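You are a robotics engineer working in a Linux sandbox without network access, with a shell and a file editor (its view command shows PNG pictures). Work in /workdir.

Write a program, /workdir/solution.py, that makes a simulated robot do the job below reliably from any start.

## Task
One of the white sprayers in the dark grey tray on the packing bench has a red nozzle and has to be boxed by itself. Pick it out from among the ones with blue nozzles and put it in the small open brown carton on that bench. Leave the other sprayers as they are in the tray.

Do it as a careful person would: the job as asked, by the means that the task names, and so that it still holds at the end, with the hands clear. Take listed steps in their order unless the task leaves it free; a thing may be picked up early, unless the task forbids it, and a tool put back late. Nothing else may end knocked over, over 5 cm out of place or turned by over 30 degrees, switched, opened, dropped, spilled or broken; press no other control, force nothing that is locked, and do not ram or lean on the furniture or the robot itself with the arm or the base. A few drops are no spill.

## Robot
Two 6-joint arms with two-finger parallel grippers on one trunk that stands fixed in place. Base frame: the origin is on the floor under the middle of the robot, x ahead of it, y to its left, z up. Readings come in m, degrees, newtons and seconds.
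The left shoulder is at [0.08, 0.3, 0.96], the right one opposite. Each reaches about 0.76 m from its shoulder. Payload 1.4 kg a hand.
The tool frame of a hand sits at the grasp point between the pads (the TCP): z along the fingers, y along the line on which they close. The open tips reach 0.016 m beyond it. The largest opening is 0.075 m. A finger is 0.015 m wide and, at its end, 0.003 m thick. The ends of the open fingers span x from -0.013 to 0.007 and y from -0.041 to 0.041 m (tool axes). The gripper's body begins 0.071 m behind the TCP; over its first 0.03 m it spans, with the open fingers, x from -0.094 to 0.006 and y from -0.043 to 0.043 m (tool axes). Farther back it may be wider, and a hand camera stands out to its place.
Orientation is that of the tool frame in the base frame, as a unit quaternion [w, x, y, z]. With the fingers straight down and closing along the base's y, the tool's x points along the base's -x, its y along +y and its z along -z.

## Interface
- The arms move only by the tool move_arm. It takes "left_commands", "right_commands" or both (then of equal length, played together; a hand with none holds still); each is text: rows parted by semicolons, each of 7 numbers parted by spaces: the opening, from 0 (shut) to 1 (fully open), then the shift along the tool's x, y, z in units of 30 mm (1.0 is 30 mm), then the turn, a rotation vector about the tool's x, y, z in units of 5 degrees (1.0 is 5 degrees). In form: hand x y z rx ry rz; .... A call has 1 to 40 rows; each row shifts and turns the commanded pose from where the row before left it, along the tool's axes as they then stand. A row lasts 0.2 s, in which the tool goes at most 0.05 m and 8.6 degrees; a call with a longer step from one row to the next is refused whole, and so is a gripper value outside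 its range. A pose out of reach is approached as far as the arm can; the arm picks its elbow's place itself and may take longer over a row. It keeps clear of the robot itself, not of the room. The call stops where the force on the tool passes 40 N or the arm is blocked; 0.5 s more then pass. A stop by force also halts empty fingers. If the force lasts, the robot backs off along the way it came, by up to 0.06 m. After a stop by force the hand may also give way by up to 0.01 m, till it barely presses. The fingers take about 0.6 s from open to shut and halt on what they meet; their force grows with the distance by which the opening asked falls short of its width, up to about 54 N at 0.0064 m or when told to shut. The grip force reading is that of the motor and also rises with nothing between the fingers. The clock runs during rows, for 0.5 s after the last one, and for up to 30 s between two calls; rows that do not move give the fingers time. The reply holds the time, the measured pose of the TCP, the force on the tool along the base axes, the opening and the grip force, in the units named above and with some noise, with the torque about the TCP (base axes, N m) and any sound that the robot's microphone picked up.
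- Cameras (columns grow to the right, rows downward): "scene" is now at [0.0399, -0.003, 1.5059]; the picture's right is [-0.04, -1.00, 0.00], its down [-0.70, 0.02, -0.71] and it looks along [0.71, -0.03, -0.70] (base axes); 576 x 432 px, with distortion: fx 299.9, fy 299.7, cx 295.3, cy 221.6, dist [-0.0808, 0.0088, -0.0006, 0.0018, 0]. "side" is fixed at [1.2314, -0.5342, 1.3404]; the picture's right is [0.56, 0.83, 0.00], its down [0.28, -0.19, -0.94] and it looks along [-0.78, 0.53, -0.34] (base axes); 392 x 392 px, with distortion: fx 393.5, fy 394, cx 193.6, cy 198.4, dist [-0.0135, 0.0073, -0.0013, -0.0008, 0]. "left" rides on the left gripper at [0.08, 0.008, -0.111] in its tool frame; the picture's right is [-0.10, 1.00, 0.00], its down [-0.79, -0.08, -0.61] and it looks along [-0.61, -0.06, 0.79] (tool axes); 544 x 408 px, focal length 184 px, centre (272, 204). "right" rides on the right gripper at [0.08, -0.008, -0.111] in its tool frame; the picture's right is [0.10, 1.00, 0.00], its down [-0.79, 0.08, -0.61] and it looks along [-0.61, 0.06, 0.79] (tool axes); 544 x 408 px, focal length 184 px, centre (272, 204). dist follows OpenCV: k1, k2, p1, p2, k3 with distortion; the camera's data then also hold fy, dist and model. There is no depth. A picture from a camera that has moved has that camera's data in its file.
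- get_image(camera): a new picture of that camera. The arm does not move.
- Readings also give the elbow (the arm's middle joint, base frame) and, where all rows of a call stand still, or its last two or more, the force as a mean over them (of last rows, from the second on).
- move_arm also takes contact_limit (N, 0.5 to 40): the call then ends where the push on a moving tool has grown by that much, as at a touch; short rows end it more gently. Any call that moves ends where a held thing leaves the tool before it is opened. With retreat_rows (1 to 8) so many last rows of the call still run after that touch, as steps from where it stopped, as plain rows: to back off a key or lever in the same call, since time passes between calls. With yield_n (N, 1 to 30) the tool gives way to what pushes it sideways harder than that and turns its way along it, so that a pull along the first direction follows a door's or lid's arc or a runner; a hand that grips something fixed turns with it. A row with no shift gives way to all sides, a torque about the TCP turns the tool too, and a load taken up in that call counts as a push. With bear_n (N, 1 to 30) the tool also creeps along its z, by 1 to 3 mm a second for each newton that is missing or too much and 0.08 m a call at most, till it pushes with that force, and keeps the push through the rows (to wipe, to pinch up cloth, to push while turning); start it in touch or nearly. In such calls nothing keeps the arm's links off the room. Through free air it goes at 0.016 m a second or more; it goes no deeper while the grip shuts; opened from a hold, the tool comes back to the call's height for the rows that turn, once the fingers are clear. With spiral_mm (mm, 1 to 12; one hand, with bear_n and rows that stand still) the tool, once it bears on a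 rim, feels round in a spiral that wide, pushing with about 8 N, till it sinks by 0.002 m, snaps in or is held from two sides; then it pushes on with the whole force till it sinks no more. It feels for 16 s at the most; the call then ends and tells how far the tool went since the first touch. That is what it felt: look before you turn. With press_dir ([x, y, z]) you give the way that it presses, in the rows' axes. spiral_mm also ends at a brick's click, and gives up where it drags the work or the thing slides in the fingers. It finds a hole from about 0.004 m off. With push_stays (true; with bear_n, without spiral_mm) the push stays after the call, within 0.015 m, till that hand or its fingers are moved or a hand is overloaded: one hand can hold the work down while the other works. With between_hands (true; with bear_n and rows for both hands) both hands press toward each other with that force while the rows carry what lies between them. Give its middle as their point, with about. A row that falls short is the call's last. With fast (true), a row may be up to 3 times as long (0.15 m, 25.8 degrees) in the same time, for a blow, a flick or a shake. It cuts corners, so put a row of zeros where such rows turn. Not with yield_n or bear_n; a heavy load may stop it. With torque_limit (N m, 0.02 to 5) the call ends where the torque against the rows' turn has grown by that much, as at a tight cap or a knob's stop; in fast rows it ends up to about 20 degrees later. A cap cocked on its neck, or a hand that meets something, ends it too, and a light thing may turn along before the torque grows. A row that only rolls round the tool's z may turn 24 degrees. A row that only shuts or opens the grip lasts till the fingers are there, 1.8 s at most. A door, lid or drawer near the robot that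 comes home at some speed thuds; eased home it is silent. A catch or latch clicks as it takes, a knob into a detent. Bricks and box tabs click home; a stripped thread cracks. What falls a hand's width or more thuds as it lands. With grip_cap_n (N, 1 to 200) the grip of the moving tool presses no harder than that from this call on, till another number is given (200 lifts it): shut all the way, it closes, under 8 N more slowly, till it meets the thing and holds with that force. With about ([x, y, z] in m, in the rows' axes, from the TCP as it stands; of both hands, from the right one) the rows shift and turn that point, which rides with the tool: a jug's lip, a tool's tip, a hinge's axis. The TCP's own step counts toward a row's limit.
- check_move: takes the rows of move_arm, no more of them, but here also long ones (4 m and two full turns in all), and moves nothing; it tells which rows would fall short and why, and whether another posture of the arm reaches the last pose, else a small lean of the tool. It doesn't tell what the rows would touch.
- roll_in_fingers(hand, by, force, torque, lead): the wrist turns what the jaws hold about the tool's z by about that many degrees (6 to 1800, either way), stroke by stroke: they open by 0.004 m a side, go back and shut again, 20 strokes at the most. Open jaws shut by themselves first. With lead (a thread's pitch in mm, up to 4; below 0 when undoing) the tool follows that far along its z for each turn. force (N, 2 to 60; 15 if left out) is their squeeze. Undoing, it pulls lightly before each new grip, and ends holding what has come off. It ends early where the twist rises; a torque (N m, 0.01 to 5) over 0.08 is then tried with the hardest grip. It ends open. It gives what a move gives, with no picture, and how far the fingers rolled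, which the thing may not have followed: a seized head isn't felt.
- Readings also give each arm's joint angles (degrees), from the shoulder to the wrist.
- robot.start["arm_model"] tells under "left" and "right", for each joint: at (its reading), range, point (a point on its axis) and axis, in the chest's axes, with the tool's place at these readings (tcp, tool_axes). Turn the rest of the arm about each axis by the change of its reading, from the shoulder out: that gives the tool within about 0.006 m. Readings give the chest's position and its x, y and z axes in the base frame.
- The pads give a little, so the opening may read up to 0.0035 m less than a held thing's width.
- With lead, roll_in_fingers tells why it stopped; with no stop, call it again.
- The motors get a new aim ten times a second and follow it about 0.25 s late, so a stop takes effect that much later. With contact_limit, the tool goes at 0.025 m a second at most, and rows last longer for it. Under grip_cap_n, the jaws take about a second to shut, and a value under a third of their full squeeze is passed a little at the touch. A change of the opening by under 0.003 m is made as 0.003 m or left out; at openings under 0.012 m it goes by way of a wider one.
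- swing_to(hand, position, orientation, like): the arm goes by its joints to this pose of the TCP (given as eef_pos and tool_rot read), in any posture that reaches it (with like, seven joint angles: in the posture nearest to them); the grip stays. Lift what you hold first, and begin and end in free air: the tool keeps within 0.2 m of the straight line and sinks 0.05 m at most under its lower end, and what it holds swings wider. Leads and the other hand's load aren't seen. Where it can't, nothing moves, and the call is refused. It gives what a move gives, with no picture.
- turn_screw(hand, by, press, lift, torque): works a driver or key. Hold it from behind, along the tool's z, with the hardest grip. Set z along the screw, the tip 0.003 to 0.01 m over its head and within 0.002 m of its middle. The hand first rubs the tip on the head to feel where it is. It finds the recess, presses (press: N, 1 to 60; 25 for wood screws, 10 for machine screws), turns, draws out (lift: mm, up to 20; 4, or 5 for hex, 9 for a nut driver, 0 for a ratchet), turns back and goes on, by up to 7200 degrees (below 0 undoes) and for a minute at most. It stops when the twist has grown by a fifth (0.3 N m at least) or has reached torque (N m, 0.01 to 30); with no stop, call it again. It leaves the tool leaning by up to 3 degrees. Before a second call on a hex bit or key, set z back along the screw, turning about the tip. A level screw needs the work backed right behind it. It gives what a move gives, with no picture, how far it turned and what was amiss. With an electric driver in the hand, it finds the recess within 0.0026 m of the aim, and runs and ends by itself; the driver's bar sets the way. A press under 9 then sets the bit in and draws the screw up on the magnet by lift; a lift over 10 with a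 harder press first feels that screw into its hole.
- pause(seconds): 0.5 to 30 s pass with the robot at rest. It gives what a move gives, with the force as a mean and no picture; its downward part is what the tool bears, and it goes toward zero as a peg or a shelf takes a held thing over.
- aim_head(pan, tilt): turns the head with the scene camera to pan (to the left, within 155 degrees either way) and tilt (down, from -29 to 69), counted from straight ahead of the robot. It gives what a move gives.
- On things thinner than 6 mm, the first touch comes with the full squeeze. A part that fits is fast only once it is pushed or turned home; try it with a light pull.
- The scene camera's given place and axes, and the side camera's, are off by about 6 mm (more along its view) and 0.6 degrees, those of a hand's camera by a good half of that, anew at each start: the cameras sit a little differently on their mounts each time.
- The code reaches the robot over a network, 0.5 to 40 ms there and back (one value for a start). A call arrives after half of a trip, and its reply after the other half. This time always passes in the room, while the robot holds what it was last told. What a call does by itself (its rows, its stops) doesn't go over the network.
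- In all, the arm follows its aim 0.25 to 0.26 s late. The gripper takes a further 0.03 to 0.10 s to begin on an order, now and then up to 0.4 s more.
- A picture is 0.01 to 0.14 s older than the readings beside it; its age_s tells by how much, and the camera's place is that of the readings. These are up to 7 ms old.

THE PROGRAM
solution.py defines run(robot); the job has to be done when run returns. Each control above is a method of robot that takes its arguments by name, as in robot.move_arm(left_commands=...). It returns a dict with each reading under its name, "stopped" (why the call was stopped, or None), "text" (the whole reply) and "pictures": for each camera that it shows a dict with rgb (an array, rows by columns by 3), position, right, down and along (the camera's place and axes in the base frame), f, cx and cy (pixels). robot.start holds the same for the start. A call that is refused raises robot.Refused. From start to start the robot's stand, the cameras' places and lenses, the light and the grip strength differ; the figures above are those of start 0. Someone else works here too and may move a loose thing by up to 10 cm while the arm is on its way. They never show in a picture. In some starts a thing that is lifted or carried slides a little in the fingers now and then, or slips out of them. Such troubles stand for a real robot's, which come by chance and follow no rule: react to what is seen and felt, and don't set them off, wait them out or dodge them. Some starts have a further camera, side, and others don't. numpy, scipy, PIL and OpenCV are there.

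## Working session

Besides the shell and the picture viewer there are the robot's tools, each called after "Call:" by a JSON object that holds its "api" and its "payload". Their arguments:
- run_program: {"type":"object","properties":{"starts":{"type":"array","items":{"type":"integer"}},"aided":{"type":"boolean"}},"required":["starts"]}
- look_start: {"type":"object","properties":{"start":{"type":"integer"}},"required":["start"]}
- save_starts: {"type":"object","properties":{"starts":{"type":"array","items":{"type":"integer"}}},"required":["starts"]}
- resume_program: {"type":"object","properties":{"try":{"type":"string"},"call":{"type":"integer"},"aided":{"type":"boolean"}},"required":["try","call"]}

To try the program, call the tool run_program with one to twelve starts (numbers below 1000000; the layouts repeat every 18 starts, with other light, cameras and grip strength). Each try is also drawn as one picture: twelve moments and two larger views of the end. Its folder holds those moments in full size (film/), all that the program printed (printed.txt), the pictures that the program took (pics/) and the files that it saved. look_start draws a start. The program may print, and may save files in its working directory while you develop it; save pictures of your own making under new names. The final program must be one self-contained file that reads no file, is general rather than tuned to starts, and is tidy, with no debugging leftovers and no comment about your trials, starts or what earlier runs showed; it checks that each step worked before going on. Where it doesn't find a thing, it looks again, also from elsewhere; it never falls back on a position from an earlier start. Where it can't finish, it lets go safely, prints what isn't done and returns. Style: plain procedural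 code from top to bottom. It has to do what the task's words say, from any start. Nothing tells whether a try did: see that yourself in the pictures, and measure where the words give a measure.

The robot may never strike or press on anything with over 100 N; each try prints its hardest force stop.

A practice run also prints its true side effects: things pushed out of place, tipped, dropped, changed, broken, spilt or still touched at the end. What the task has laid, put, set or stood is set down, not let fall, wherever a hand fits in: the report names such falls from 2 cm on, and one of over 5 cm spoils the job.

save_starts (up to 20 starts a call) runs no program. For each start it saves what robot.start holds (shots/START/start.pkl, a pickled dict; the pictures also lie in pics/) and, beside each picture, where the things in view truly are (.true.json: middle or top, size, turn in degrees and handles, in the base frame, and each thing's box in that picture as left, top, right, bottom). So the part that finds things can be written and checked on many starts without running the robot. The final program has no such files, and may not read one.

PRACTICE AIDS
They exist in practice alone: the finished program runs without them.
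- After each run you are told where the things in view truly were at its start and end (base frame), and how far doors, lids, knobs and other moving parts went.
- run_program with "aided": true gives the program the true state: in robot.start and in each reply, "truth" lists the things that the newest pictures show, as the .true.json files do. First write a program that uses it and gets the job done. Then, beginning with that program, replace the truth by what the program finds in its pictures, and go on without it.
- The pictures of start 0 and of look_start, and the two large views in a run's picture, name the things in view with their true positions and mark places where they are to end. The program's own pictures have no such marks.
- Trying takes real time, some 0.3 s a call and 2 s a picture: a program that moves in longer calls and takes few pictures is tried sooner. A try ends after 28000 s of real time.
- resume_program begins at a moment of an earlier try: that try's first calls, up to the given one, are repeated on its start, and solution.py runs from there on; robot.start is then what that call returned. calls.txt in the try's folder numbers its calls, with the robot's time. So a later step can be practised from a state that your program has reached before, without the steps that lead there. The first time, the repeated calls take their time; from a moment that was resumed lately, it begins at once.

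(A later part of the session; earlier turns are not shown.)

Call:
{"api": "run_program", "payload": {"starts": [45,46,47,1234,5678,27183,86420,161803,314159,424243,654321,888888]}}

```text
start 45: the program ran to its end; ended at 58 s after 36 calls; force stops 0; side effects: none; picture: runs/019_start45/film.png
truly, at the start (base frame, m): red tipped sprayer middle [0.571, 0.258, 0.954], turned -88.0 degrees; trigger sprayer middle [0.575, 0.371, 0.954], turned -92.0 degrees; sprayer trigger middle [0.574, 0.342, 0.921], turned to -0.0 degrees (shut 0.0, open 20.0); sprayer trigger middle [0.572, 0.229, 0.921], turned to -0.0 degrees (shut 0.0, open 20.0); small carton near flap middle [0.504, -0.11, 0.974], turned to 158.0 degrees (shut -90.0, open 158.0); trigger sprayer middle [0.575, 0.484, 0.954], turned -92.0 degrees; sprayer trigger middle [0.574, 0.455, 0.921], turned to -0.0 degrees (shut 0.0, open 20.0); trigger sprayer middle [0.639, 0.371, 0.954], turned -89.0 degrees; grey lane tray middle [0.64, 0.33, 0.894], turned -90.0 degrees; sprayer trigger middle [0.64, 0.342, 0.921], turned to -0.0 degrees (shut 0.0, open 20.0); sprayer trigger middle [0.64, 0.229, 0.921], turned to -0.0 degrees (shut 0.0, open 20.0); trigger sprayer middle [0.639, 0.258, 0.954], turned -89.0 degrees; trigger sprayer middle [0.639, 0.484, 0.954], turned -89.0 degrees; small carton right flap middle [0.66, -0.301, 0.969], turned to 158.0 degrees (shut -90.0, open 158.0); sprayer trigger middle [0.64, 0.455, 0.921], turned to -0.0 degrees (shut 0.0, open 20.0); trigger sprayer middle [0.708, 0.371, 0.954], turned -91.0 degrees
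truly, at the end (base frame, m): red tipped sprayer middle [0.657, -0.099, 0.956], turned -83.0 degrees; small open carton top [0.66, -0.11, 0.886], turned -90.0 degrees; small carton near flap middle [0.504, -0.11, 0.974], turned to 158.0 degrees (shut -90.0, open 158.0); sprayer trigger middle [0.574, 0.455, 0.921], turned to -0.0 degrees (shut 0.0, open 20.0); sprayer trigger middle [0.574, 0.342, 0.921], turned to -0.0 degrees (shut 0.0, open 20.0); trigger sprayer middle [0.575, 0.484, 0.954], turned -92.0 degrees; small carton right flap middle [0.66, -0.301, 0.969], turned to 158.0 degrees (shut -90.0, open 158.0); trigger sprayer middle [0.575, 0.371, 0.954], turned -92.0 degrees; sprayer trigger middle [0.661, -0.127, 0.923], turned to -0.0 degrees (shut 0.0, open 20.0); small open carton middle [0.66, -0.11, 0.955], turned -90.0 degrees; sprayer trigger middle [0.64, 0.455, 0.921], turned to -0.0 degrees (shut 0.0, open 20.0); sprayer trigger middle [0.64, 0.342, 0.921], turned to -0.0 degrees (shut 0.0, open 20.0); trigger sprayer middle [0.639, 0.484, 0.954], turned -89.0 degrees; trigger sprayer middle [0.639, 0.371, 0.954], turned -89.0 degrees; grey lane tray middle [0.64, 0.33, 0.894], turned -90.0 degrees; sprayer trigger middle [0.64, 0.229, 0.921], turned to -0.0 degrees (shut 0.0, open 20.0)
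truly, parts that move: sprayer trigger turns from 0 (shut) to 20 (open) degrees: -0 at the start, -0 to -0 on the way, -0 at the end; sprayer trigger turns from 0 (shut) to 20 (open) degrees: -0 at the start, -0 to -0 on the way, -0 at the end; small carton near flap turns from -90 (shut) to 158 (open) degrees: 158 at the start, 158 to 158 on the way, 158 at the end; sprayer trigger turns from 0 (shut) to 20 (open) degrees: -0 at the start, -0 to -0 on the way, -0 at the end; sprayer trigger turns from 0 (shut) to 20 (open) degrees: -0 at the start, -0 to -0 on the way, -0 at the end; sprayer trigger turns from 0 (shut) to 20 (open) degrees: -0 at the start, -0 to -0 on the way, -0 at the end; small carton right flap turns from -90 (shut) to 158 (open) degrees: 158 at the start, 158 to 158 on the way, 158 at the end; sprayer trigger turns from 0 (shut) to 20 (open) degrees: -0 at the start, -0 to -0 on the way, -0 at the end
The red sprayer is in the carton.

start 46: the program ran to its end; ended at 67 s after 38 calls; force stops 0; side effects: none; picture: runs/019_start46/film.png
truly, at the start (base frame, m): red tipped sprayer middle [0.521, 0.258, 0.954], turned -88.0 degrees; trigger sprayer middle [0.525, 0.371, 0.954], turned -92.0 degrees; sprayer trigger middle [0.524, 0.342, 0.921], turned to -0.0 degrees (shut 0.0, open 20.0); sprayer trigger middle [0.522, 0.229, 0.921], turned to -0.0 degrees (shut 0.0, open 20.0); trigger sprayer middle [0.525, 0.484, 0.954], turned -92.0 degrees; small carton near flap middle [0.454, -0.11, 0.974], turned to 158.0 degrees (shut -90.0, open 158.0); sprayer trigger middle [0.524, 0.455, 0.921], turned to -0.0 degrees (shut 0.0, open 20.0); trigger sprayer middle [0.589, 0.371, 0.954], turned -89.0 degrees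; grey lane tray middle [0.59, 0.33, 0.894], turned -90.0 degrees; sprayer trigger middle [0.59, 0.342, 0.921], turned to -0.0 degrees (shut 0.0, open 20.0); sprayer trigger middle [0.59, 0.229, 0.921], turned to -0.0 degrees (shut 0.0, open 20.0); trigger sprayer middle [0.589, 0.258, 0.954], turned -89.0 degrees; small carton right flap middle [0.61, -0.301, 0.969], turned to 158.0 degrees (shut -90.0, open 158.0); trigger sprayer middle [0.589, 0.484, 0.954], turned -89.0 degrees; sprayer trigger middle [0.59, 0.455, 0.921], turned to -0.0 degrees (shut 0.0, open 20.0); trigger sprayer middle [0.658, 0.371, 0.954], turned -91.0 degrees
truly, at the end (base frame, m): red tipped sprayer middle [0.574, -0.143, 0.956], turned -113.0 degrees; small carton near flap middle [0.454, -0.11, 0.974], turned to 158.0 degrees (shut -90.0, open 158.0); sprayer trigger middle [0.563, -0.169, 0.923], turned to -0.0 degrees (shut 0.0, open 20.0); small carton right flap middle [0.61, -0.301, 0.969], turned to 158.0 degrees (shut -90.0, open 158.0); sprayer trigger middle [0.524, 0.455, 0.921], turned to -0.0 degrees (shut 0.0, open 20.0); sprayer trigger middle [0.524, 0.342, 0.921], turned to -0.0 degrees (shut 0.0, open 20.0); trigger sprayer middle [0.525, 0.484, 0.954], turned -92.0 degrees; trigger sprayer middle [0.525, 0.371, 0.954], turned -92.0 degrees; small open carton middle [0.61, -0.11, 0.955], turned -90.0 degrees; sprayer trigger middle [0.59, 0.455, 0.921], turned to -0.0 degrees (shut 0.0, open 20.0); sprayer trigger middle [0.59, 0.342, 0.921], turned to -0.0 degrees (shut 0.0, open 20.0); trigger sprayer middle [0.589, 0.484, 0.954], turned -89.0 degrees; trigger sprayer middle [0.589, 0.371, 0.954], turned -89.0 degrees; grey lane tray middle [0.59, 0.33, 0.894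], turned -90.0 degrees; sprayer trigger middle [0.59, 0.229, 0.921], turned to -0.0 degrees (shut 0.0, open 20.0); bench scale tare button middle [0.684, -0.49, 0.899], slid to -0.0 (shut 0.0, open 0.002)
truly, parts that move: sprayer trigger turns from 0 (shut) to 20 (open) degrees: -0 at the start, -0 to -0 on the way, -0 at the end; sprayer trigger turns from 0 (shut) to 20 (open) degrees: -0 at the start, -0 to -0 on the way, -0 at the end; small carton near flap turns from -90 (shut) to 158 (open) degrees: 158 at the start, 158 to 158 on the way, 158 at the end; sprayer trigger turns from 0 (shut) to 20 (open) degrees: -0 at the start, -0 to -0 on the way, -0 at the end; sprayer trigger turns from 0 (shut) to 20 (open) degrees: -0 at the start, -0 to -0 on the way, -0 at the end; sprayer trigger turns from 0 (shut) to 20 (open) degrees: -0 at the start, -0 to -0 on the way, -0 at the end; small carton right flap turns from -90 (shut) to 158 (open) degrees: 158 at the start, 158 to 158 on the way, 158 at the end; sprayer trigger turns from 0 (shut) to 20 (open) degrees: -0 at the start, -0 to -0 on the way, -0 at the end
The red sprayer is in the carton.

start 47: the program ran to its end; ended at 67 s after 37 calls; force stops 0; side effects: none; picture: runs/019_start47/film.png
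truly, at the start (base frame, m): red tipped sprayer middle [0.571, 0.208, 0.954], turned -88.0 degrees; small carton near flap middle [0.504, -0.16, 0.974], turned to 158.0 degrees (shut -90.0, open 158.0); sprayer trigger middle [0.574, 0.292, 0.921], turned to -0.0 degrees (shut 0.0, open 20.0); trigger sprayer middle [0.575, 0.321, 0.954], turned -92.0 degrees; trigger sprayer middle [0.575, 0.434, 0.954], turned -92.0 degrees; sprayer trigger middle [0.572, 0.179, 0.921], turned to -0.0 degrees (shut 0.0, open 20.0); grey lane tray middle [0.64, 0.28, 0.894], turned -90.0 degrees; sprayer trigger middle [0.64, 0.292, 0.921], turned to -0.0 degrees (shut 0.0, open 20.0); trigger sprayer middle [0.639, 0.321, 0.954], turned -89.0 degrees; trigger sprayer middle [0.639, 0.434, 0.954], turned -89.0 degrees; sprayer trigger middle [0.64, 0.405, 0.921], turned to -0.0 degrees (shut 0.0, open 20.0); sprayer trigger middle [0.64, 0.179, 0.921], turned to -0.0 degrees (shut 0.0, open 20.0); small carton right flap middle [0.66, -0.351, 0.969], turned to 158.0 degrees (shut -90.0, open 158.0); trigger sprayer middle [0.639, 0.208, 0.954], turned -89.0 degrees; small open carton middle [0.66, -0.16, 0.955], turned -90.0 degrees; sprayer trigger middle [0.707, 0.292, 0.921], turned to -0.0 degrees (shut 0.0, open 20.0)
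truly, at the end (base frame, m): red tipped sprayer middle [0.591, -0.123, 0.956], turned -99.0 degrees; small open carton top [0.66, -0.16, 0.886], turned -90.0 degrees; small carton near flap middle [0.504, -0.16, 0.974], turned to 158.0 degrees (shut -90.0, open 158.0); sprayer trigger middle [0.586, -0.151, 0.923], turned to -0.0 degrees (shut 0.0, open 20.0); sprayer trigger middle [0.574, 0.405, 0.921], turned to -0.0 degrees (shut 0.0, open 20.0); trigger sprayer middle [0.575, 0.434, 0.954], turned -92.0 degrees; small carton right flap middle [0.66, -0.351, 0.969], turned to 158.0 degrees (shut -90.0, open 158.0); sprayer trigger middle [0.574, 0.292, 0.921], turned to -0.0 degrees (shut 0.0, open 20.0); small open carton middle [0.66, -0.16, 0.955], turned -90.0 degrees; trigger sprayer middle [0.575, 0.321, 0.954], turned -92.0 degrees; sprayer trigger middle [0.64, 0.405, 0.921], turned to -0.0 degrees (shut 0.0, open 20.0); trigger sprayer middle [0.639, 0.434, 0.954], turned -89.0 degrees; sprayer trigger middle [0.64, 0.292, 0.921], turned to -0.0 degrees (shut 0.0, open 20.0); trigger sprayer middle [0.639, 0.321, 0.954], turned -89.0 degrees; grey lane tray middle [0.64, 0.28, 0.894], turned -90.0 degrees
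truly, parts that move: small carton near flap turns from -90 (shut) to 158 (open) degrees: 158 at the start, 158 to 158 on the way, 158 at the end; sprayer trigger turns from 0 (shut) to 20 (open) degrees: -0 at the start, -0 to -0 on the way, -0 at the end; sprayer trigger turns from 0 (shut) to 20 (open) degrees: -0 at the start, -0 to -0 on the way, -0 at the end; sprayer trigger turns from 0 (shut) to 20 (open) degrees: -0 at the start, -0 to -0 on the way, -0 at the end; sprayer trigger turns from 0 (shut) to 20 (open) degrees: -0 at the start, -0 to -0 on the way, -0 at the end; sprayer trigger turns from 0 (shut) to 20 (open) degrees: -0 at the start, -0 to -0 on the way, -0 at the end; small carton right flap turns from -90 (shut) to 158 (open) degrees: 158 at the start, 158 to 158 on the way, 158 at the end; sprayer trigger turns from 0 (shut) to 20 (open) degrees: -0 at the start, -0 to -0 on the way, -0 at the end
The red sprayer is in the carton.

start 1234: the program ran to its end; ended at 69 s after 40 calls; force stops 0; side effects: none; picture: runs/019_start1234/film.png
truly, at the start (base frame, m): red tipped sprayer middle [0.521, 0.258, 0.954], turned -88.0 degrees; trigger sprayer middle [0.525, 0.371, 0.954], turned -92.0 degrees; sprayer trigger middle [0.524, 0.342, 0.921], turned to -0.0 degrees (shut 0.0, open 20.0); sprayer trigger middle [0.522, 0.229, 0.921], turned to -0.0 degrees (shut 0.0, open 20.0); small carton near flap middle [0.454, -0.11, 0.974], turned to 158.0 degrees (shut -90.0, open 158.0); trigger sprayer middle [0.525, 0.484, 0.954], turned -92.0 degrees; sprayer trigger middle [0.524, 0.455, 0.921], turned to -0.0 degrees (shut 0.0, open 20.0); trigger sprayer middle [0.589, 0.371, 0.954], turned -89.0 degrees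; grey lane tray middle [0.59, 0.33, 0.894], turned -90.0 degrees; sprayer trigger middle [0.59, 0.342, 0.921], turned to -0.0 degrees (shut 0.0, open 20.0); sprayer trigger middle [0.59, 0.229, 0.921], turned to -0.0 degrees (shut 0.0, open 20.0); trigger sprayer middle [0.589, 0.258, 0.954], turned -89.0 degrees; small carton right flap middle [0.61, -0.301, 0.969], turned to 158.0 degrees (shut -90.0, open 158.0); trigger sprayer middle [0.589, 0.484, 0.954], turned -89.0 degrees; sprayer trigger middle [0.59, 0.455, 0.921], turned to -0.0 degrees (shut 0.0, open 20.0); trigger sprayer middle [0.658, 0.371, 0.954], turned -91.0 degrees
truly, at the end (base frame, m): red tipped sprayer middle [0.573, -0.149, 0.956], turned -111.0 degrees; small carton near flap middle [0.454, -0.11, 0.974], turned to 158.0 degrees (shut -90.0, open 158.0); sprayer trigger middle [0.563, -0.175, 0.923], turned to -0.0 degrees (shut 0.0, open 20.0); small carton right flap middle [0.61, -0.301, 0.969], turned to 158.0 degrees (shut -90.0, open 158.0); sprayer trigger middle [0.524, 0.455, 0.921], turned to -0.0 degrees (shut 0.0, open 20.0); sprayer trigger middle [0.524, 0.342, 0.921], turned to -0.0 degrees (shut 0.0, open 20.0); trigger sprayer middle [0.525, 0.484, 0.954], turned -92.0 degrees; trigger sprayer middle [0.525, 0.371, 0.954], turned -92.0 degrees; small open carton middle [0.61, -0.11, 0.955], turned -90.0 degrees; sprayer trigger middle [0.59, 0.455, 0.921], turned to -0.0 degrees (shut 0.0, open 20.0); sprayer trigger middle [0.59, 0.342, 0.921], turned to -0.0 degrees (shut 0.0, open 20.0); trigger sprayer middle [0.589, 0.484, 0.954], turned -89.0 degrees; trigger sprayer middle [0.589, 0.371, 0.954], turned -89.0 degrees; grey lane tray middle [0.59, 0.33, 0.894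], turned -90.0 degrees; sprayer trigger middle [0.59, 0.229, 0.921], turned to -0.0 degrees (shut 0.0, open 20.0); bench scale tare button middle [0.684, -0.49, 0.899], slid to -0.0 (shut 0.0, open 0.002)
truly, parts that move: sprayer trigger turns from 0 (shut) to 20 (open) degrees: -0 at the start, -0 to -0 on the way, -0 at the end; sprayer trigger turns from 0 (shut) to 20 (open) degrees: -0 at the start, -0 to -0 on the way, -0 at the end; small carton near flap turns from -90 (shut) to 158 (open) degrees: 158 at the start, 158 to 158 on the way, 158 at the end; sprayer trigger turns from 0 (shut) to 20 (open) degrees: -0 at the start, -0 to -0 on the way, -0 at the end; sprayer trigger turns from 0 (shut) to 20 (open) degrees: -0 at the start, -0 to -0 on the way, -0 at the end; sprayer trigger turns from 0 (shut) to 20 (open) degrees: -0 at the start, -0 to -0 on the way, -0 at the end; small carton right flap turns from -90 (shut) to 158 (open) degrees: 158 at the start, 158 to 158 on the way, 158 at the end; sprayer trigger turns from 0 (shut) to 20 (open) degrees: -0 at the start, -0 to -0 on the way, -0 at the end
The red sprayer is in the carton.

start 5678: the program ran to its end; ended at 66 s after 37 calls; force stops 0; side effects: none; picture: runs/019_start5678/film.png
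truly, at the start (base frame, m): red tipped sprayer middle [0.571, 0.208, 0.954], turned -88.0 degrees; small carton near flap middle [0.504, -0.16, 0.974], turned to 158.0 degrees (shut -90.0, open 158.0); sprayer trigger middle [0.574, 0.292, 0.921], turned to -0.0 degrees (shut 0.0, open 20.0); trigger sprayer middle [0.575, 0.321, 0.954], turned -92.0 degrees; trigger sprayer middle [0.575, 0.434, 0.954], turned -92.0 degrees; sprayer trigger middle [0.574, 0.405, 0.921], turned to -0.0 degrees (shut 0.0, open 20.0); sprayer trigger middle [0.572, 0.179, 0.921], turned to -0.0 degrees (shut 0.0, open 20.0); grey lane tray middle [0.64, 0.28, 0.894], turned -90.0 degrees; sprayer trigger middle [0.64, 0.292, 0.921], turned to -0.0 degrees (shut 0.0, open 20.0); trigger sprayer middle [0.639, 0.321, 0.954], turned -89.0 degrees; trigger sprayer middle [0.639, 0.434, 0.954], turned -89.0 degrees; sprayer trigger middle [0.64, 0.405, 0.921], turned to -0.0 degrees (shut 0.0, open 20.0); sprayer trigger middle [0.64, 0.179, 0.921], turned to -0.0 degrees (shut 0.0, open 20.0); small carton right flap middle [0.66, -0.351, 0.969], turned to 158.0 degrees (shut -90.0, open 158.0); trigger sprayer middle [0.639, 0.208, 0.954], turned -89.0 degrees; small open carton middle [0.66, -0.16, 0.955], turned -90.0 degrees
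truly, at the end (base frame, m): red tipped sprayer middle [0.595, -0.125, 0.956], turned -99.0 degrees; small open carton top [0.66, -0.16, 0.886], turned -90.0 degrees; small carton near flap middle [0.504, -0.16, 0.974], turned to 158.0 degrees (shut -90.0, open 158.0); sprayer trigger middle [0.591, -0.152, 0.923], turned to -0.0 degrees (shut 0.0, open 20.0); sprayer trigger middle [0.574, 0.405, 0.921], turned to -0.0 degrees (shut 0.0, open 20.0); trigger sprayer middle [0.575, 0.434, 0.954], turned -92.0 degrees; small carton right flap middle [0.66, -0.351, 0.969], turned to 158.0 degrees (shut -90.0, open 158.0); sprayer trigger middle [0.574, 0.292, 0.921], turned to -0.0 degrees (shut 0.0, open 20.0); small open carton middle [0.66, -0.16, 0.955], turned -90.0 degrees; trigger sprayer middle [0.575, 0.321, 0.954], turned -92.0 degrees; sprayer trigger middle [0.64, 0.405, 0.921], turned to -0.0 degrees (shut 0.0, open 20.0); trigger sprayer middle [0.639, 0.434, 0.954], turned -89.0 degrees; sprayer trigger middle [0.64, 0.292, 0.921], turned to -0.0 degrees (shut 0.0, open 20.0); trigger sprayer middle [0.639, 0.321, 0.954], turned -89.0 degrees; grey lane tray middle [0.64, 0.28, 0.894], turned -90.0 degrees
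truly, parts that move: small carton near flap turns from -90 (shut) to 158 (open) degrees: 158 at the start, 158 to 158 on the way, 158 at the end; sprayer trigger turns from 0 (shut) to 20 (open) degrees: -0 at the start, -0 to -0 on the way, -0 at the end; sprayer trigger turns from 0 (shut) to 20 (open) degrees: -0 at the start, -0 to -0 on the way, -0 at the end; sprayer trigger turns from 0 (shut) to 20 (open) degrees: -0 at the start, -0 to -0 on the way, -0 at the end; sprayer trigger turns from 0 (shut) to 20 (open) degrees: -0 at the start, -0 to -0 on the way, -0 at the end; sprayer trigger turns from 0 (shut) to 20 (open) degrees: -0 at the start, -0 to -0 on the way, -0 at the end; sprayer trigger turns from 0 (shut) to 20 (open) degrees: -0 at the start, -0 to -0 on the way, -0 at the end; small carton right flap turns from -90 (shut) to 158 (open) degrees: 158 at the start, 158 to 158 on the way, 158 at the end
The red sprayer is in the carton.

start 27183: the program ran to its end; ended at 58 s after 37 calls; force stops 0; side effects: none; picture: runs/019_start27183/film.png
truly, at the start (base frame, m): red tipped sprayer middle [0.571, 0.258, 0.954], turned -88.0 degrees; trigger sprayer middle [0.575, 0.371, 0.954], turned -92.0 degrees; sprayer trigger middle [0.574, 0.342, 0.921], turned to -0.0 degrees (shut 0.0, open 20.0); sprayer trigger middle [0.572, 0.229, 0.921], turned to -0.0 degrees (shut 0.0, open 20.0); small carton near flap middle [0.504, -0.11, 0.974], turned to 158.0 degrees (shut -90.0, open 158.0); trigger sprayer middle [0.575, 0.484, 0.954], turned -92.0 degrees; sprayer trigger middle [0.574, 0.455, 0.921], turned to -0.0 degrees (shut 0.0, open 20.0); trigger sprayer middle [0.639, 0.371, 0.954], turned -89.0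 degrees; grey lane tray middle [0.64, 0.33, 0.894], turned -90.0 degrees; sprayer trigger middle [0.64, 0.342, 0.921], turned to -0.0 degrees (shut 0.0, open 20.0); sprayer trigger middle [0.64, 0.229, 0.921], turned to -0.0 degrees (shut 0.0, open 20.0); trigger sprayer middle [0.639, 0.258, 0.954], turned -89.0 degrees; trigger sprayer middle [0.639, 0.484, 0.954], turned -89.0 degrees; small carton right flap middle [0.66, -0.301, 0.969], turned to 158.0 degrees (shut -90.0, open 158.0); sprayer trigger middle [0.64, 0.455, 0.921], turned to -0.0 degrees (shut 0.0, open 20.0); trigger sprayer middle [0.708, 0.371, 0.954], turned -91.0 degrees
truly, at the end (base frame, m): red tipped sprayer middle [0.647, -0.086, 0.956], turned -92.0 degrees; small carton near flap middle [0.504, -0.11, 0.974], turned to 158.0 degrees (shut -90.0, open 158.0); sprayer trigger middle [0.574, 0.455, 0.921], turned to -0.0 degrees (shut 0.0, open 20.0); sprayer trigger middle [0.574, 0.342, 0.921], turned to -0.0 degrees (shut 0.0, open 20.0); small carton right flap middle [0.66, -0.301, 0.969], turned to 158.0 degrees (shut -90.0, open 158.0); trigger sprayer middle [0.575, 0.484, 0.954], turned -92.0 degrees; trigger sprayer middle [0.575, 0.371, 0.954], turned -92.0 degrees; sprayer trigger middle [0.646, -0.114, 0.923], turned to -0.0 degrees (shut 0.0, open 20.0); small open carton middle [0.66, -0.11, 0.955], turned -90.0 degrees; sprayer trigger middle [0.64, 0.455, 0.921], turned to -0.0 degrees (shut 0.0, open 20.0); sprayer trigger middle [0.64, 0.342, 0.921], turned to -0.0 degrees (shut 0.0, open 20.0); trigger sprayer middle [0.639, 0.484, 0.954], turned -89.0 degrees; trigger sprayer middle [0.639, 0.371, 0.954], turned -89.0 degrees; grey lane tray middle [0.64, 0.33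, 0.894], turned -90.0 degrees; sprayer trigger middle [0.64, 0.229, 0.921], turned to -0.0 degrees (shut 0.0, open 20.0)
truly, parts that move: sprayer trigger turns from 0 (shut) to 20 (open) degrees: -0 at the start, -0 to -0 on the way, -0 at the end; sprayer trigger turns from 0 (shut) to 20 (open) degrees: -0 at the start, -0 to -0 on the way, -0 at the end; small carton near flap turns from -90 (shut) to 158 (open) degrees: 158 at the start, 158 to 158 on the way, 158 at the end; sprayer trigger turns from 0 (shut) to 20 (open) degrees: -0 at the start, -0 to -0 on the way, -0 at the end; sprayer trigger turns from 0 (shut) to 20 (open) degrees: -0 at the start, -0 to -0 on the way, -0 at the end; sprayer trigger turns from 0 (shut) to 20 (open) degrees: -0 at the start, -0 to -0 on the way, -0 at the end; small carton right flap turns from -90 (shut) to 158 (open) degrees: 158 at the start, 158 to 158 on the way, 158 at the end; sprayer trigger turns from 0 (shut) to 20 (open) degrees: -0 at the start, -0 to -0 on the way, -0 at the end
The red sprayer is in the carton.

start 86420: the program ran to its end; ended at 67 s after 37 calls; force stops 0; side effects: none; picture: runs/019_start86420/film.png
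truly, at the start (base frame, m): red tipped sprayer middle [0.571, 0.208, 0.954], turned -88.0 degrees; small carton near flap middle [0.504, -0.16, 0.974], turned to 158.0 degrees (shut -90.0, open 158.0); sprayer trigger middle [0.574, 0.292, 0.921], turned to -0.0 degrees (shut 0.0, open 20.0); trigger sprayer middle [0.575, 0.321, 0.954], turned -92.0 degrees; trigger sprayer middle [0.575, 0.434, 0.954], turned -92.0 degrees; sprayer trigger middle [0.574, 0.405, 0.921], turned to -0.0 degrees (shut 0.0, open 20.0); sprayer trigger middle [0.572, 0.179, 0.921], turned to -0.0 degrees (shut 0.0, open 20.0); grey lane tray middle [0.64, 0.28, 0.894], turned -90.0 degrees; sprayer trigger middle [0.64, 0.292, 0.921], turned to -0.0 degrees (shut 0.0, open 20.0); trigger sprayer middle [0.639, 0.321, 0.954], turned -89.0 degrees; trigger sprayer middle [0.639, 0.434, 0.954], turned -89.0 degrees; sprayer trigger middle [0.64, 0.405, 0.921], turned to -0.0 degrees (shut 0.0, open 20.0); sprayer trigger middle [0.64, 0.179, 0.921], turned to -0.0 degrees (shut 0.0, open 20.0); small carton right flap middle [0.66, -0.351, 0.969], turned to 158.0 degrees (shut -90.0, open 158.0); trigger sprayer middle [0.639, 0.208, 0.954], turned -89.0 degrees; small open carton middle [0.66, -0.16, 0.955], turned -90.0 degrees
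truly, at the end (base frame, m): red tipped sprayer middle [0.62, -0.121, 0.956], turned -100.0 degrees; small open carton top [0.66, -0.16, 0.886], turned -90.0 degrees; small carton near flap middle [0.504, -0.16, 0.974], turned to 158.0 degrees (shut -90.0, open 158.0); sprayer trigger middle [0.574, 0.405, 0.921], turned to -0.0 degrees (shut 0.0, open 20.0); sprayer trigger middle [0.615, -0.149, 0.923], turned to -0.0 degrees (shut 0.0, open 20.0); trigger sprayer middle [0.575, 0.434, 0.954], turned -92.0 degrees; sprayer trigger middle [0.574, 0.292, 0.921], turned to -0.0 degrees (shut 0.0, open 20.0); small carton right flap middle [0.66, -0.351, 0.969], turned to 158.0 degrees (shut -90.0, open 158.0); trigger sprayer middle [0.575, 0.321, 0.954], turned -92.0 degrees; small open carton middle [0.66, -0.16, 0.955], turned -90.0 degrees; sprayer trigger middle [0.64, 0.405, 0.921], turned to -0.0 degrees (shut 0.0, open 20.0); trigger sprayer middle [0.639, 0.434, 0.954], turned -89.0 degrees; sprayer trigger middle [0.64, 0.292, 0.921], turned to -0.0 degrees (shut 0.0, open 20.0); trigger sprayer middle [0.639, 0.321, 0.954], turned -89.0 degrees; grey lane tray middle [0.64, 0.28, 0.894], turned -90.0 degrees
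truly, parts that move: small carton near flap turns from -90 (shut) to 158 (open) degrees: 158 at the start, 158 to 158 on the way, 158 at the end; sprayer trigger turns from 0 (shut) to 20 (open) degrees: -0 at the start, -0 to -0 on the way, -0 at the end; sprayer trigger turns from 0 (shut) to 20 (open) degrees: -0 at the start, -0 to -0 on the way, -0 at the end; sprayer trigger turns from 0 (shut) to 20 (open) degrees: -0 at the start, -0 to -0 on the way, -0 at the end; sprayer trigger turns from 0 (shut) to 20 (open) degrees: -0 at the start, -0 to -0 on the way, -0 at the end; sprayer trigger turns from 0 (shut) to 20 (open) degrees: -0 at the start, -0 to -0 on the way, -0 at the end; sprayer trigger turns from 0 (shut) to 20 (open) degrees: -0 at the start, -0 to -0 on the way, -0 at the end; small carton right flap turns from -90 (shut) to 158 (open) degrees: 158 at the start, 158 to 158 on the way, 158 at the end
The red sprayer is in the carton.

start 161803: the program ran to its end; ended at 69 s after 39 calls; force stops 0; side effects: none; picture: runs/019_start161803/film.png
truly, at the start (base frame, m): red tipped sprayer middle [0.521, 0.258, 0.954], turned -88.0 degrees; small open carton top [0.61, -0.11, 0.886], turned -90.0 degrees; trigger sprayer middle [0.525, 0.371, 0.954], turned -92.0 degrees; sprayer trigger middle [0.524, 0.342, 0.921], turned to -0.0 degrees (shut 0.0, open 20.0); sprayer trigger middle [0.522, 0.229, 0.921], turned to -0.0 degrees (shut 0.0, open 20.0); trigger sprayer middle [0.525, 0.484, 0.954], turned -92.0 degrees; small carton near flap middle [0.454, -0.11, 0.974], turned to 158.0 degrees (shut -90.0, open 158.0); sprayer trigger middle [0.524, 0.455, 0.921], turned to -0.0 degrees (shut 0.0, open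 20.0); trigger sprayer middle [0.589, 0.371, 0.954], turned -89.0 degrees; grey lane tray middle [0.59, 0.33, 0.894], turned -90.0 degrees; sprayer trigger middle [0.59, 0.342, 0.921], turned to -0.0 degrees (shut 0.0, open 20.0); sprayer trigger middle [0.59, 0.229, 0.921], turned to -0.0 degrees (shut 0.0, open 20.0); trigger sprayer middle [0.589, 0.258, 0.954], turned -89.0 degrees; trigger sprayer middle [0.589, 0.484, 0.954], turned -89.0 degrees; small carton right flap middle [0.61, -0.301, 0.969], turned to 158.0 degrees (shut -90.0, open 158.0); sprayer trigger middle [0.59, 0.455, 0.921], turned to -0.0 degrees (shut 0.0, open 20.0)
truly, at the end (base frame, m): red tipped sprayer middle [0.578, -0.12, 0.956], turned -113.0 degrees; small open carton top [0.61, -0.11, 0.886], turned -90.0 degrees; small carton near flap middle [0.454, -0.11, 0.974], turned to 158.0 degrees (shut -90.0, open 158.0); sprayer trigger middle [0.567, -0.146, 0.923], turned to -0.0 degrees (shut 0.0, open 20.0); sprayer trigger middle [0.524, 0.342, 0.921], turned to -0.0 degrees (shut 0.0, open 20.0); sprayer trigger middle [0.524, 0.455, 0.921], turned to -0.0 degrees (shut 0.0, open 20.0); small carton right flap middle [0.61, -0.301, 0.969], turned to 158.0 degrees (shut -90.0, open 158.0); trigger sprayer middle [0.525, 0.484, 0.954], turned -92.0 degrees; trigger sprayer middle [0.525, 0.371, 0.954], turned -92.0 degrees; small open carton middle [0.61, -0.11, 0.955], turned -90.0 degrees; sprayer trigger middle [0.59, 0.342, 0.921], turned to -0.0 degrees (shut 0.0, open 20.0); sprayer trigger middle [0.59, 0.455, 0.921], turned to -0.0 degrees (shut 0.0, open 20.0); trigger sprayer middle [0.589, 0.484, 0.954], turned -89.0 degrees; trigger sprayer middle [0.589, 0.371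, 0.954], turned -89.0 degrees; grey lane tray middle [0.59, 0.33, 0.894], turned -90.0 degrees; sprayer trigger middle [0.59, 0.229, 0.921], turned to -0.0 degrees (shut 0.0, open 20.0)
truly, parts that move: sprayer trigger turns from 0 (shut) to 20 (open) degrees: -0 at the start, -0 to -0 on the way, -0 at the end; sprayer trigger turns from 0 (shut) to 20 (open) degrees: -0 at the start, -0 to -0 on the way, -0 at the end; small carton near flap turns from -90 (shut) to 158 (open) degrees: 158 at the start, 158 to 158 on the way, 158 at the end; sprayer trigger turns from 0 (shut) to 20 (open) degrees: -0 at the start, -0 to -0 on the way, -0 at the end; sprayer trigger turns from 0 (shut) to 20 (open) degrees: -0 at the start, -0 to -0 on the way, -0 at the end; sprayer trigger turns from 0 (shut) to 20 (open) degrees: -0 at the start, -0 to -0 on the way, -0 at the end; small carton right flap turns from -90 (shut) to 158 (open) degrees: 158 at the start, 158 to 158 on the way, 158 at the end; sprayer trigger turns from 0 (shut) to 20 (open) degrees: -0 at the start, -0 to -0 on the way, -0 at the end
The red sprayer is in the carton.

start 314159: the program ran to its end; ended at 66 s after 37 calls; force stops 0; side effects: none; picture: runs/019_start314159/film.png
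truly, at the start (base frame, m): red tipped sprayer middle [0.571, 0.208, 0.954], turned -88.0 degrees; small carton near flap middle [0.504, -0.16, 0.974], turned to 158.0 degrees (shut -90.0, open 158.0); trigger sprayer middle [0.575, 0.321, 0.954], turned -92.0 degrees; sprayer trigger middle [0.574, 0.292, 0.921], turned to -0.0 degrees (shut 0.0, open 20.0); trigger sprayer middle [0.575, 0.434, 0.954], turned -92.0 degrees; sprayer trigger middle [0.574, 0.405, 0.921], turned to -0.0 degrees (shut 0.0, open 20.0); sprayer trigger middle [0.572, 0.179, 0.921], turned to -0.0 degrees (shut 0.0, open 20.0); grey lane tray middle [0.64, 0.28, 0.894], turned -90.0 degrees; sprayer trigger middle [0.64, 0.292, 0.921], turned to -0.0 degrees (shut 0.0, open 20.0); trigger sprayer middle [0.639, 0.321, 0.954], turned -89.0 degrees; trigger sprayer middle [0.639, 0.434, 0.954], turned -89.0 degrees; sprayer trigger middle [0.64, 0.405, 0.921], turned to -0.0 degrees (shut 0.0, open 20.0); sprayer trigger middle [0.64, 0.179, 0.921], turned to -0.0 degrees (shut 0.0, open 20.0); small carton right flap middle [0.66, -0.351, 0.969], turned to 158.0 degrees (shut -90.0, open 158.0); trigger sprayer middle [0.639, 0.208, 0.954], turned -89.0 degrees; small open carton middle [0.66, -0.16, 0.955], turned -90.0 degrees
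truly, at the end (base frame, m): red tipped sprayer middle [0.61, -0.122, 0.956], turned -99.0 degrees; small open carton top [0.66, -0.16, 0.886], turned -90.0 degrees; small carton near flap middle [0.504, -0.16, 0.974], turned to 158.0 degrees (shut -90.0, open 158.0); sprayer trigger middle [0.606, -0.15, 0.923], turned to -0.0 degrees (shut 0.0, open 20.0); sprayer trigger middle [0.574, 0.405, 0.921], turned to -0.0 degrees (shut 0.0, open 20.0); trigger sprayer middle [0.575, 0.434, 0.954], turned -92.0 degrees; small carton right flap middle [0.66, -0.351, 0.969], turned to 158.0 degrees (shut -90.0, open 158.0); sprayer trigger middle [0.574, 0.292, 0.921], turned to -0.0 degrees (shut 0.0, open 20.0); small open carton middle [0.66, -0.16, 0.955], turned -90.0 degrees; trigger sprayer middle [0.575, 0.321, 0.954], turned -92.0 degrees; sprayer trigger middle [0.64, 0.405, 0.921], turned to -0.0 degrees (shut 0.0, open 20.0); trigger sprayer middle [0.639, 0.434, 0.954], turned -89.0 degrees; sprayer trigger middle [0.64, 0.292, 0.921], turned to -0.0 degrees (shut 0.0, open 20.0); trigger sprayer middle [0.639, 0.321, 0.954], turned -89.0 degrees; grey lane tray middle [0.64, 0.28, 0.894], turned -90.0 degrees
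truly, parts that move: small carton near flap turns from -90 (shut) to 158 (open) degrees: 158 at the start, 158 to 158 on the way, 158 at the end; sprayer trigger turns from 0 (shut) to 20 (open) degrees: -0 at the start, -0 to -0 on the way, -0 at the end; sprayer trigger turns from 0 (shut) to 20 (open) degrees: -0 at the start, -0 to -0 on the way, -0 at the end; sprayer trigger turns from 0 (shut) to 20 (open) degrees: -0 at the start, -0 to -0 on the way, -0 at the end; sprayer trigger turns from 0 (shut) to 20 (open) degrees: -0 at the start, -0 to -0 on the way, -0 at the end; sprayer trigger turns from 0 (shut) to 20 (open) degrees: -0 at the start, -0 to -0 on the way, -0 at the end; sprayer trigger turns from 0 (shut) to 20 (open) degrees: -0 at the start, -0 to -0 on the way, -0 at the end; small carton right flap turns from -90 (shut) to 158 (open) degrees: 158 at the start, 158 to 158 on the way, 158 at the end
The red sprayer is in the carton.

start 424243: the program ran to its end; ended at 65 s after 38 calls; force stops 0; side effects: none; picture: runs/019_start424243/film.png
truly, at the start (base frame, m): red tipped sprayer middle [0.521, 0.258, 0.954], turned -88.0 degrees; small open carton top [0.61, -0.11, 0.886], turned -90.0 degrees; trigger sprayer middle [0.525, 0.371, 0.954], turned -92.0 degrees; sprayer trigger middle [0.524, 0.342, 0.921], turned to -0.0 degrees (shut 0.0, open 20.0); sprayer trigger middle [0.522, 0.229, 0.921], turned to -0.0 degrees (shut 0.0, open 20.0); trigger sprayer middle [0.525, 0.484, 0.954], turned -92.0 degrees; small carton near flap middle [0.454, -0.11, 0.974], turned to 158.0 degrees (shut -90.0, open 158.0); sprayer trigger middle [0.524, 0.455, 0.921], turned to -0.0 degrees (shut 0.0, open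 20.0); trigger sprayer middle [0.589, 0.371, 0.954], turned -89.0 degrees; grey lane tray middle [0.59, 0.33, 0.894], turned -90.0 degrees; sprayer trigger middle [0.59, 0.342, 0.921], turned to -0.0 degrees (shut 0.0, open 20.0); sprayer trigger middle [0.59, 0.229, 0.921], turned to -0.0 degrees (shut 0.0, open 20.0); trigger sprayer middle [0.589, 0.258, 0.954], turned -89.0 degrees; trigger sprayer middle [0.589, 0.484, 0.954], turned -89.0 degrees; small carton right flap middle [0.61, -0.301, 0.969], turned to 158.0 degrees (shut -90.0, open 158.0); sprayer trigger middle [0.59, 0.455, 0.921], turned to -0.0 degrees (shut 0.0, open 20.0)
truly, at the end (base frame, m): red tipped sprayer middle [0.578, -0.101, 0.956], turned -114.0 degrees; small open carton top [0.61, -0.11, 0.886], turned -90.0 degrees; small carton near flap middle [0.454, -0.11, 0.974], turned to 158.0 degrees (shut -90.0, open 158.0); sprayer trigger middle [0.566, -0.127, 0.923], turned to -0.0 degrees (shut 0.0, open 20.0); small carton right flap middle [0.61, -0.301, 0.969], turned to 158.0 degrees (shut -90.0, open 158.0); sprayer trigger middle [0.524, 0.455, 0.921], turned to -0.0 degrees (shut 0.0, open 20.0); sprayer trigger middle [0.524, 0.342, 0.921], turned to -0.0 degrees (shut 0.0, open 20.0); trigger sprayer middle [0.525, 0.484, 0.954], turned -92.0 degrees; trigger sprayer middle [0.525, 0.371, 0.954], turned -92.0 degrees; small open carton middle [0.61, -0.11, 0.955], turned -90.0 degrees; sprayer trigger middle [0.59, 0.455, 0.921], turned to -0.0 degrees (shut 0.0, open 20.0); sprayer trigger middle [0.59, 0.342, 0.921], turned to -0.0 degrees (shut 0.0, open 20.0); trigger sprayer middle [0.589, 0.484, 0.954], turned -89.0 degrees; trigger sprayer middle [0.589, 0.371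, 0.954], turned -89.0 degrees; grey lane tray middle [0.59, 0.33, 0.894], turned -90.0 degrees; sprayer trigger middle [0.59, 0.229, 0.921], turned to -0.0 degrees (shut 0.0, open 20.0)
truly, parts that move: sprayer trigger turns from 0 (shut) to 20 (open) degrees: -0 at the start, -0 to -0 on the way, -0 at the end; sprayer trigger turns from 0 (shut) to 20 (open) degrees: -0 at the start, -0 to -0 on the way, -0 at the end; small carton near flap turns from -90 (shut) to 158 (open) degrees: 158 at the start, 158 to 158 on the way, 158 at the end; sprayer trigger turns from 0 (shut) to 20 (open) degrees: -0 at the start, -0 to -0 on the way, -0 at the end; sprayer trigger turns from 0 (shut) to 20 (open) degrees: -0 at the start, -0 to -0 on the way, -0 at the end; sprayer trigger turns from 0 (shut) to 20 (open) degrees: -0 at the start, -0 to -0 on the way, -0 at the end; small carton right flap turns from -90 (shut) to 158 (open) degrees: 158 at the start, 158 to 158 on the way, 158 at the end; sprayer trigger turns from 0 (shut) to 20 (open) degrees: -0 at the start, -0 to -0 on the way, -0 at the end
The red sprayer is in the carton.

start 654321: the program ran to its end; ended at 57 s after 36 calls; force stops 0; side effects: none; picture: runs/019_start654321/film.png
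truly, at the start (base frame, m): red tipped sprayer middle [0.571, 0.258, 0.954], turned -88.0 degrees; small open carton top [0.66, -0.11, 0.886], turned -90.0 degrees; trigger sprayer middle [0.575, 0.371, 0.954], turned -92.0 degrees; sprayer trigger middle [0.574, 0.342, 0.921], turned to -0.0 degrees (shut 0.0, open 20.0); sprayer trigger middle [0.572, 0.229, 0.921], turned to -0.0 degrees (shut 0.0, open 20.0); small carton near flap middle [0.504, -0.11, 0.974], turned to 158.0 degrees (shut -90.0, open 158.0); trigger sprayer middle [0.575, 0.484, 0.954], turned -92.0 degrees; sprayer trigger middle [0.574, 0.455, 0.921], turned to -0.0 degrees (shut 0.0, open 20.0); trigger sprayer middle [0.639, 0.371, 0.954], turned -89.0 degrees; grey lane tray middle [0.64, 0.33, 0.894], turned -90.0 degrees; sprayer trigger middle [0.64, 0.342, 0.921], turned to -0.0 degrees (shut 0.0, open 20.0); sprayer trigger middle [0.64, 0.229, 0.921], turned to -0.0 degrees (shut 0.0, open 20.0); trigger sprayer middle [0.639, 0.258, 0.954], turned -89.0 degrees; trigger sprayer middle [0.639, 0.484, 0.954], turned -89.0 degrees; small carton right flap middle [0.66, -0.301, 0.969], turned to 158.0 degrees (shut -90.0, open 158.0); sprayer trigger middle [0.64, 0.455, 0.921], turned to -0.0 degrees (shut 0.0, open 20.0)
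truly, at the end (base frame, m): red tipped sprayer middle [0.65, -0.081, 0.956], turned -95.0 degrees; small open carton top [0.66, -0.11, 0.886], turned -90.0 degrees; small carton near flap middle [0.504, -0.11, 0.974], turned to 158.0 degrees (shut -90.0, open 158.0); sprayer trigger middle [0.574, 0.455, 0.921], turned to -0.0 degrees (shut 0.0, open 20.0); sprayer trigger middle [0.574, 0.342, 0.921], turned to -0.0 degrees (shut 0.0, open 20.0); trigger sprayer middle [0.575, 0.484, 0.954], turned -92.0 degrees; small carton right flap middle [0.66, -0.301, 0.969], turned to 158.0 degrees (shut -90.0, open 158.0); trigger sprayer middle [0.575, 0.371, 0.954], turned -92.0 degrees; sprayer trigger middle [0.647, -0.109, 0.923], turned to -0.0 degrees (shut 0.0, open 20.0); small open carton middle [0.66, -0.11, 0.955], turned -90.0 degrees; sprayer trigger middle [0.64, 0.455, 0.921], turned to -0.0 degrees (shut 0.0, open 20.0); sprayer trigger middle [0.64, 0.342, 0.921], turned to -0.0 degrees (shut 0.0, open 20.0); trigger sprayer middle [0.639, 0.484, 0.954], turned -89.0 degrees; trigger sprayer middle [0.639, 0.371, 0.954], turned -89.0 degrees; grey lane tray middle [0.64, 0.33, 0.894], turned -90.0 degrees; sprayer trigger middle [0.64, 0.229, 0.921], turned to -0.0 degrees (shut 0.0, open 20.0)
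truly, parts that move: sprayer trigger turns from 0 (shut) to 20 (open) degrees: -0 at the start, -0 to -0 on the way, -0 at the end; sprayer trigger turns from 0 (shut) to 20 (open) degrees: -0 at the start, -0 to -0 on the way, -0 at the end; small carton near flap turns from -90 (shut) to 158 (open) degrees: 158 at the start, 158 to 158 on the way, 158 at the end; sprayer trigger turns from 0 (shut) to 20 (open) degrees: -0 at the start, -0 to -0 on the way, -0 at the end; sprayer trigger turns from 0 (shut) to 20 (open) degrees: -0 at the start, -0 to -0 on the way, -0 at the end; sprayer trigger turns from 0 (shut) to 20 (open) degrees: -0 at the start, -0 to -0 on the way, -0 at the end; small carton right flap turns from -90 (shut) to 158 (open) degrees: 158 at the start, 158 to 158 on the way, 158 at the end; sprayer trigger turns from 0 (shut) to 20 (open) degrees: -0 at the start, -0 to -0 on the way, -0 at the end
The red sprayer is in the carton.

start 888888: the program ran to its end; ended at 59 s after 38 calls; force stops 0; side effects: none; picture: runs/019_start888888/film.png
truly, at the start (base frame, m): red tipped sprayer middle [0.521, 0.258, 0.954], turned -88.0 degrees; small open carton top [0.61, -0.11, 0.886], turned -90.0 degrees; trigger sprayer middle [0.525, 0.371, 0.954], turned -92.0 degrees; sprayer trigger middle [0.524, 0.342, 0.921], turned to -0.0 degrees (shut 0.0, open 20.0); sprayer trigger middle [0.522, 0.229, 0.921], turned to -0.0 degrees (shut 0.0, open 20.0); trigger sprayer middle [0.525, 0.484, 0.954], turned -92.0 degrees; small carton near flap middle [0.454, -0.11, 0.974], turned to 158.0 degrees (shut -90.0, open 158.0); sprayer trigger middle [0.524, 0.455, 0.921], turned to -0.0 degrees (shut 0.0, open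 20.0); grey lane tray middle [0.59, 0.33, 0.894], turned -90.0 degrees; trigger sprayer middle [0.589, 0.371, 0.954], turned -89.0 degrees; sprayer trigger middle [0.59, 0.342, 0.921], turned to -0.0 degrees (shut 0.0, open 20.0); sprayer trigger middle [0.59, 0.229, 0.921], turned to -0.0 degrees (shut 0.0, open 20.0); trigger sprayer middle [0.589, 0.258, 0.954], turned -89.0 degrees; trigger sprayer middle [0.589, 0.484, 0.954], turned -89.0 degrees; small carton right flap middle [0.61, -0.301, 0.969], turned to 158.0 degrees (shut -90.0, open 158.0); sprayer trigger middle [0.59, 0.455, 0.921], turned to -0.0 degrees (shut 0.0, open 20.0)
truly, at the end (base frame, m): red tipped sprayer middle [0.614, -0.146, 0.956], turned -87.0 degrees; small open carton top [0.61, -0.11, 0.886], turned -90.0 degrees; small carton near flap middle [0.454, -0.11, 0.974], turned to 158.0 degrees (shut -90.0, open 158.0); small carton right flap middle [0.61, -0.301, 0.969], turned to 158.0 degrees (shut -90.0, open 158.0); sprayer trigger middle [0.524, 0.455, 0.921], turned to -0.0 degrees (shut 0.0, open 20.0); sprayer trigger middle [0.524, 0.342, 0.921], turned to -0.0 degrees (shut 0.0, open 20.0); trigger sprayer middle [0.525, 0.484, 0.954], turned -92.0 degrees; trigger sprayer middle [0.525, 0.371, 0.954], turned -92.0 degrees; sprayer trigger middle [0.615, -0.174, 0.923], turned to -0.0 degrees (shut 0.0, open 20.0); small open carton middle [0.61, -0.11, 0.955], turned -90.0 degrees; sprayer trigger middle [0.59, 0.455, 0.921], turned to -0.0 degrees (shut 0.0, open 20.0); sprayer trigger middle [0.59, 0.342, 0.921], turned to -0.0 degrees (shut 0.0, open 20.0); trigger sprayer middle [0.589, 0.484, 0.954], turned -89.0 degrees; trigger sprayer middle [0.589, 0.371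, 0.954], turned -89.0 degrees; grey lane tray middle [0.59, 0.33, 0.894], turned -90.0 degrees; sprayer trigger middle [0.59, 0.229, 0.921], turned to -0.0 degrees (shut 0.0, open 20.0)
truly, parts that move: sprayer trigger turns from 0 (shut) to 20 (open) degrees: -0 at the start, -0 to -0 on the way, -0 at the end; sprayer trigger turns from 0 (shut) to 20 (open) degrees: -0 at the start, -0 to -0 on the way, -0 at the end; small carton near flap turns from -90 (shut) to 158 (open) degrees: 158 at the start, 158 to 158 on the way, 158 at the end; sprayer trigger turns from 0 (shut) to 20 (open) degrees: -0 at the start, -0 to -0 on the way, -0 at the end; sprayer trigger turns from 0 (shut) to 20 (open) degrees: -0 at the start, -0 to -0 on the way, -0 at the end; sprayer trigger turns from 0 (shut) to 20 (open) degrees: -0 at the start, -0 to -0 on the way, -0 at the end; small carton right flap turns from -90 (shut) to 158 (open) degrees: 158 at the start, 158 to 158 on the way, 158 at the end; sprayer trigger turns from 0 (shut) to 20 (open) degrees: -0 at the start, -0 to -0 on the way, -0 at the end
The red sprayer is in the carton.
```

```bash
cd /workdir && cmp solution.py dev/sol_final_b.py && echo same && wc -l solution.py && ls runs | grep 019 && grep -nE "open\(|import |truth|pickle" solution.py
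```

```text
same
860 solution.py
019_start1234
019_start161803
019_start27183
019_start314159
019_start424243
019_start45
019_start46
019_start47
019_start5678
019_start654321
019_start86420
019_start888888
7:from contextlib import suppress
9:import cv2
10:import numpy as np
11:from scipy.interpolate import CubicSpline
12:from scipy.optimize import least_squares
13:from scipy.spatial.transform import Rotation
299:    """A picture from the hand, set level. It also tells how far the hand's reading is turned from the truth."""
```

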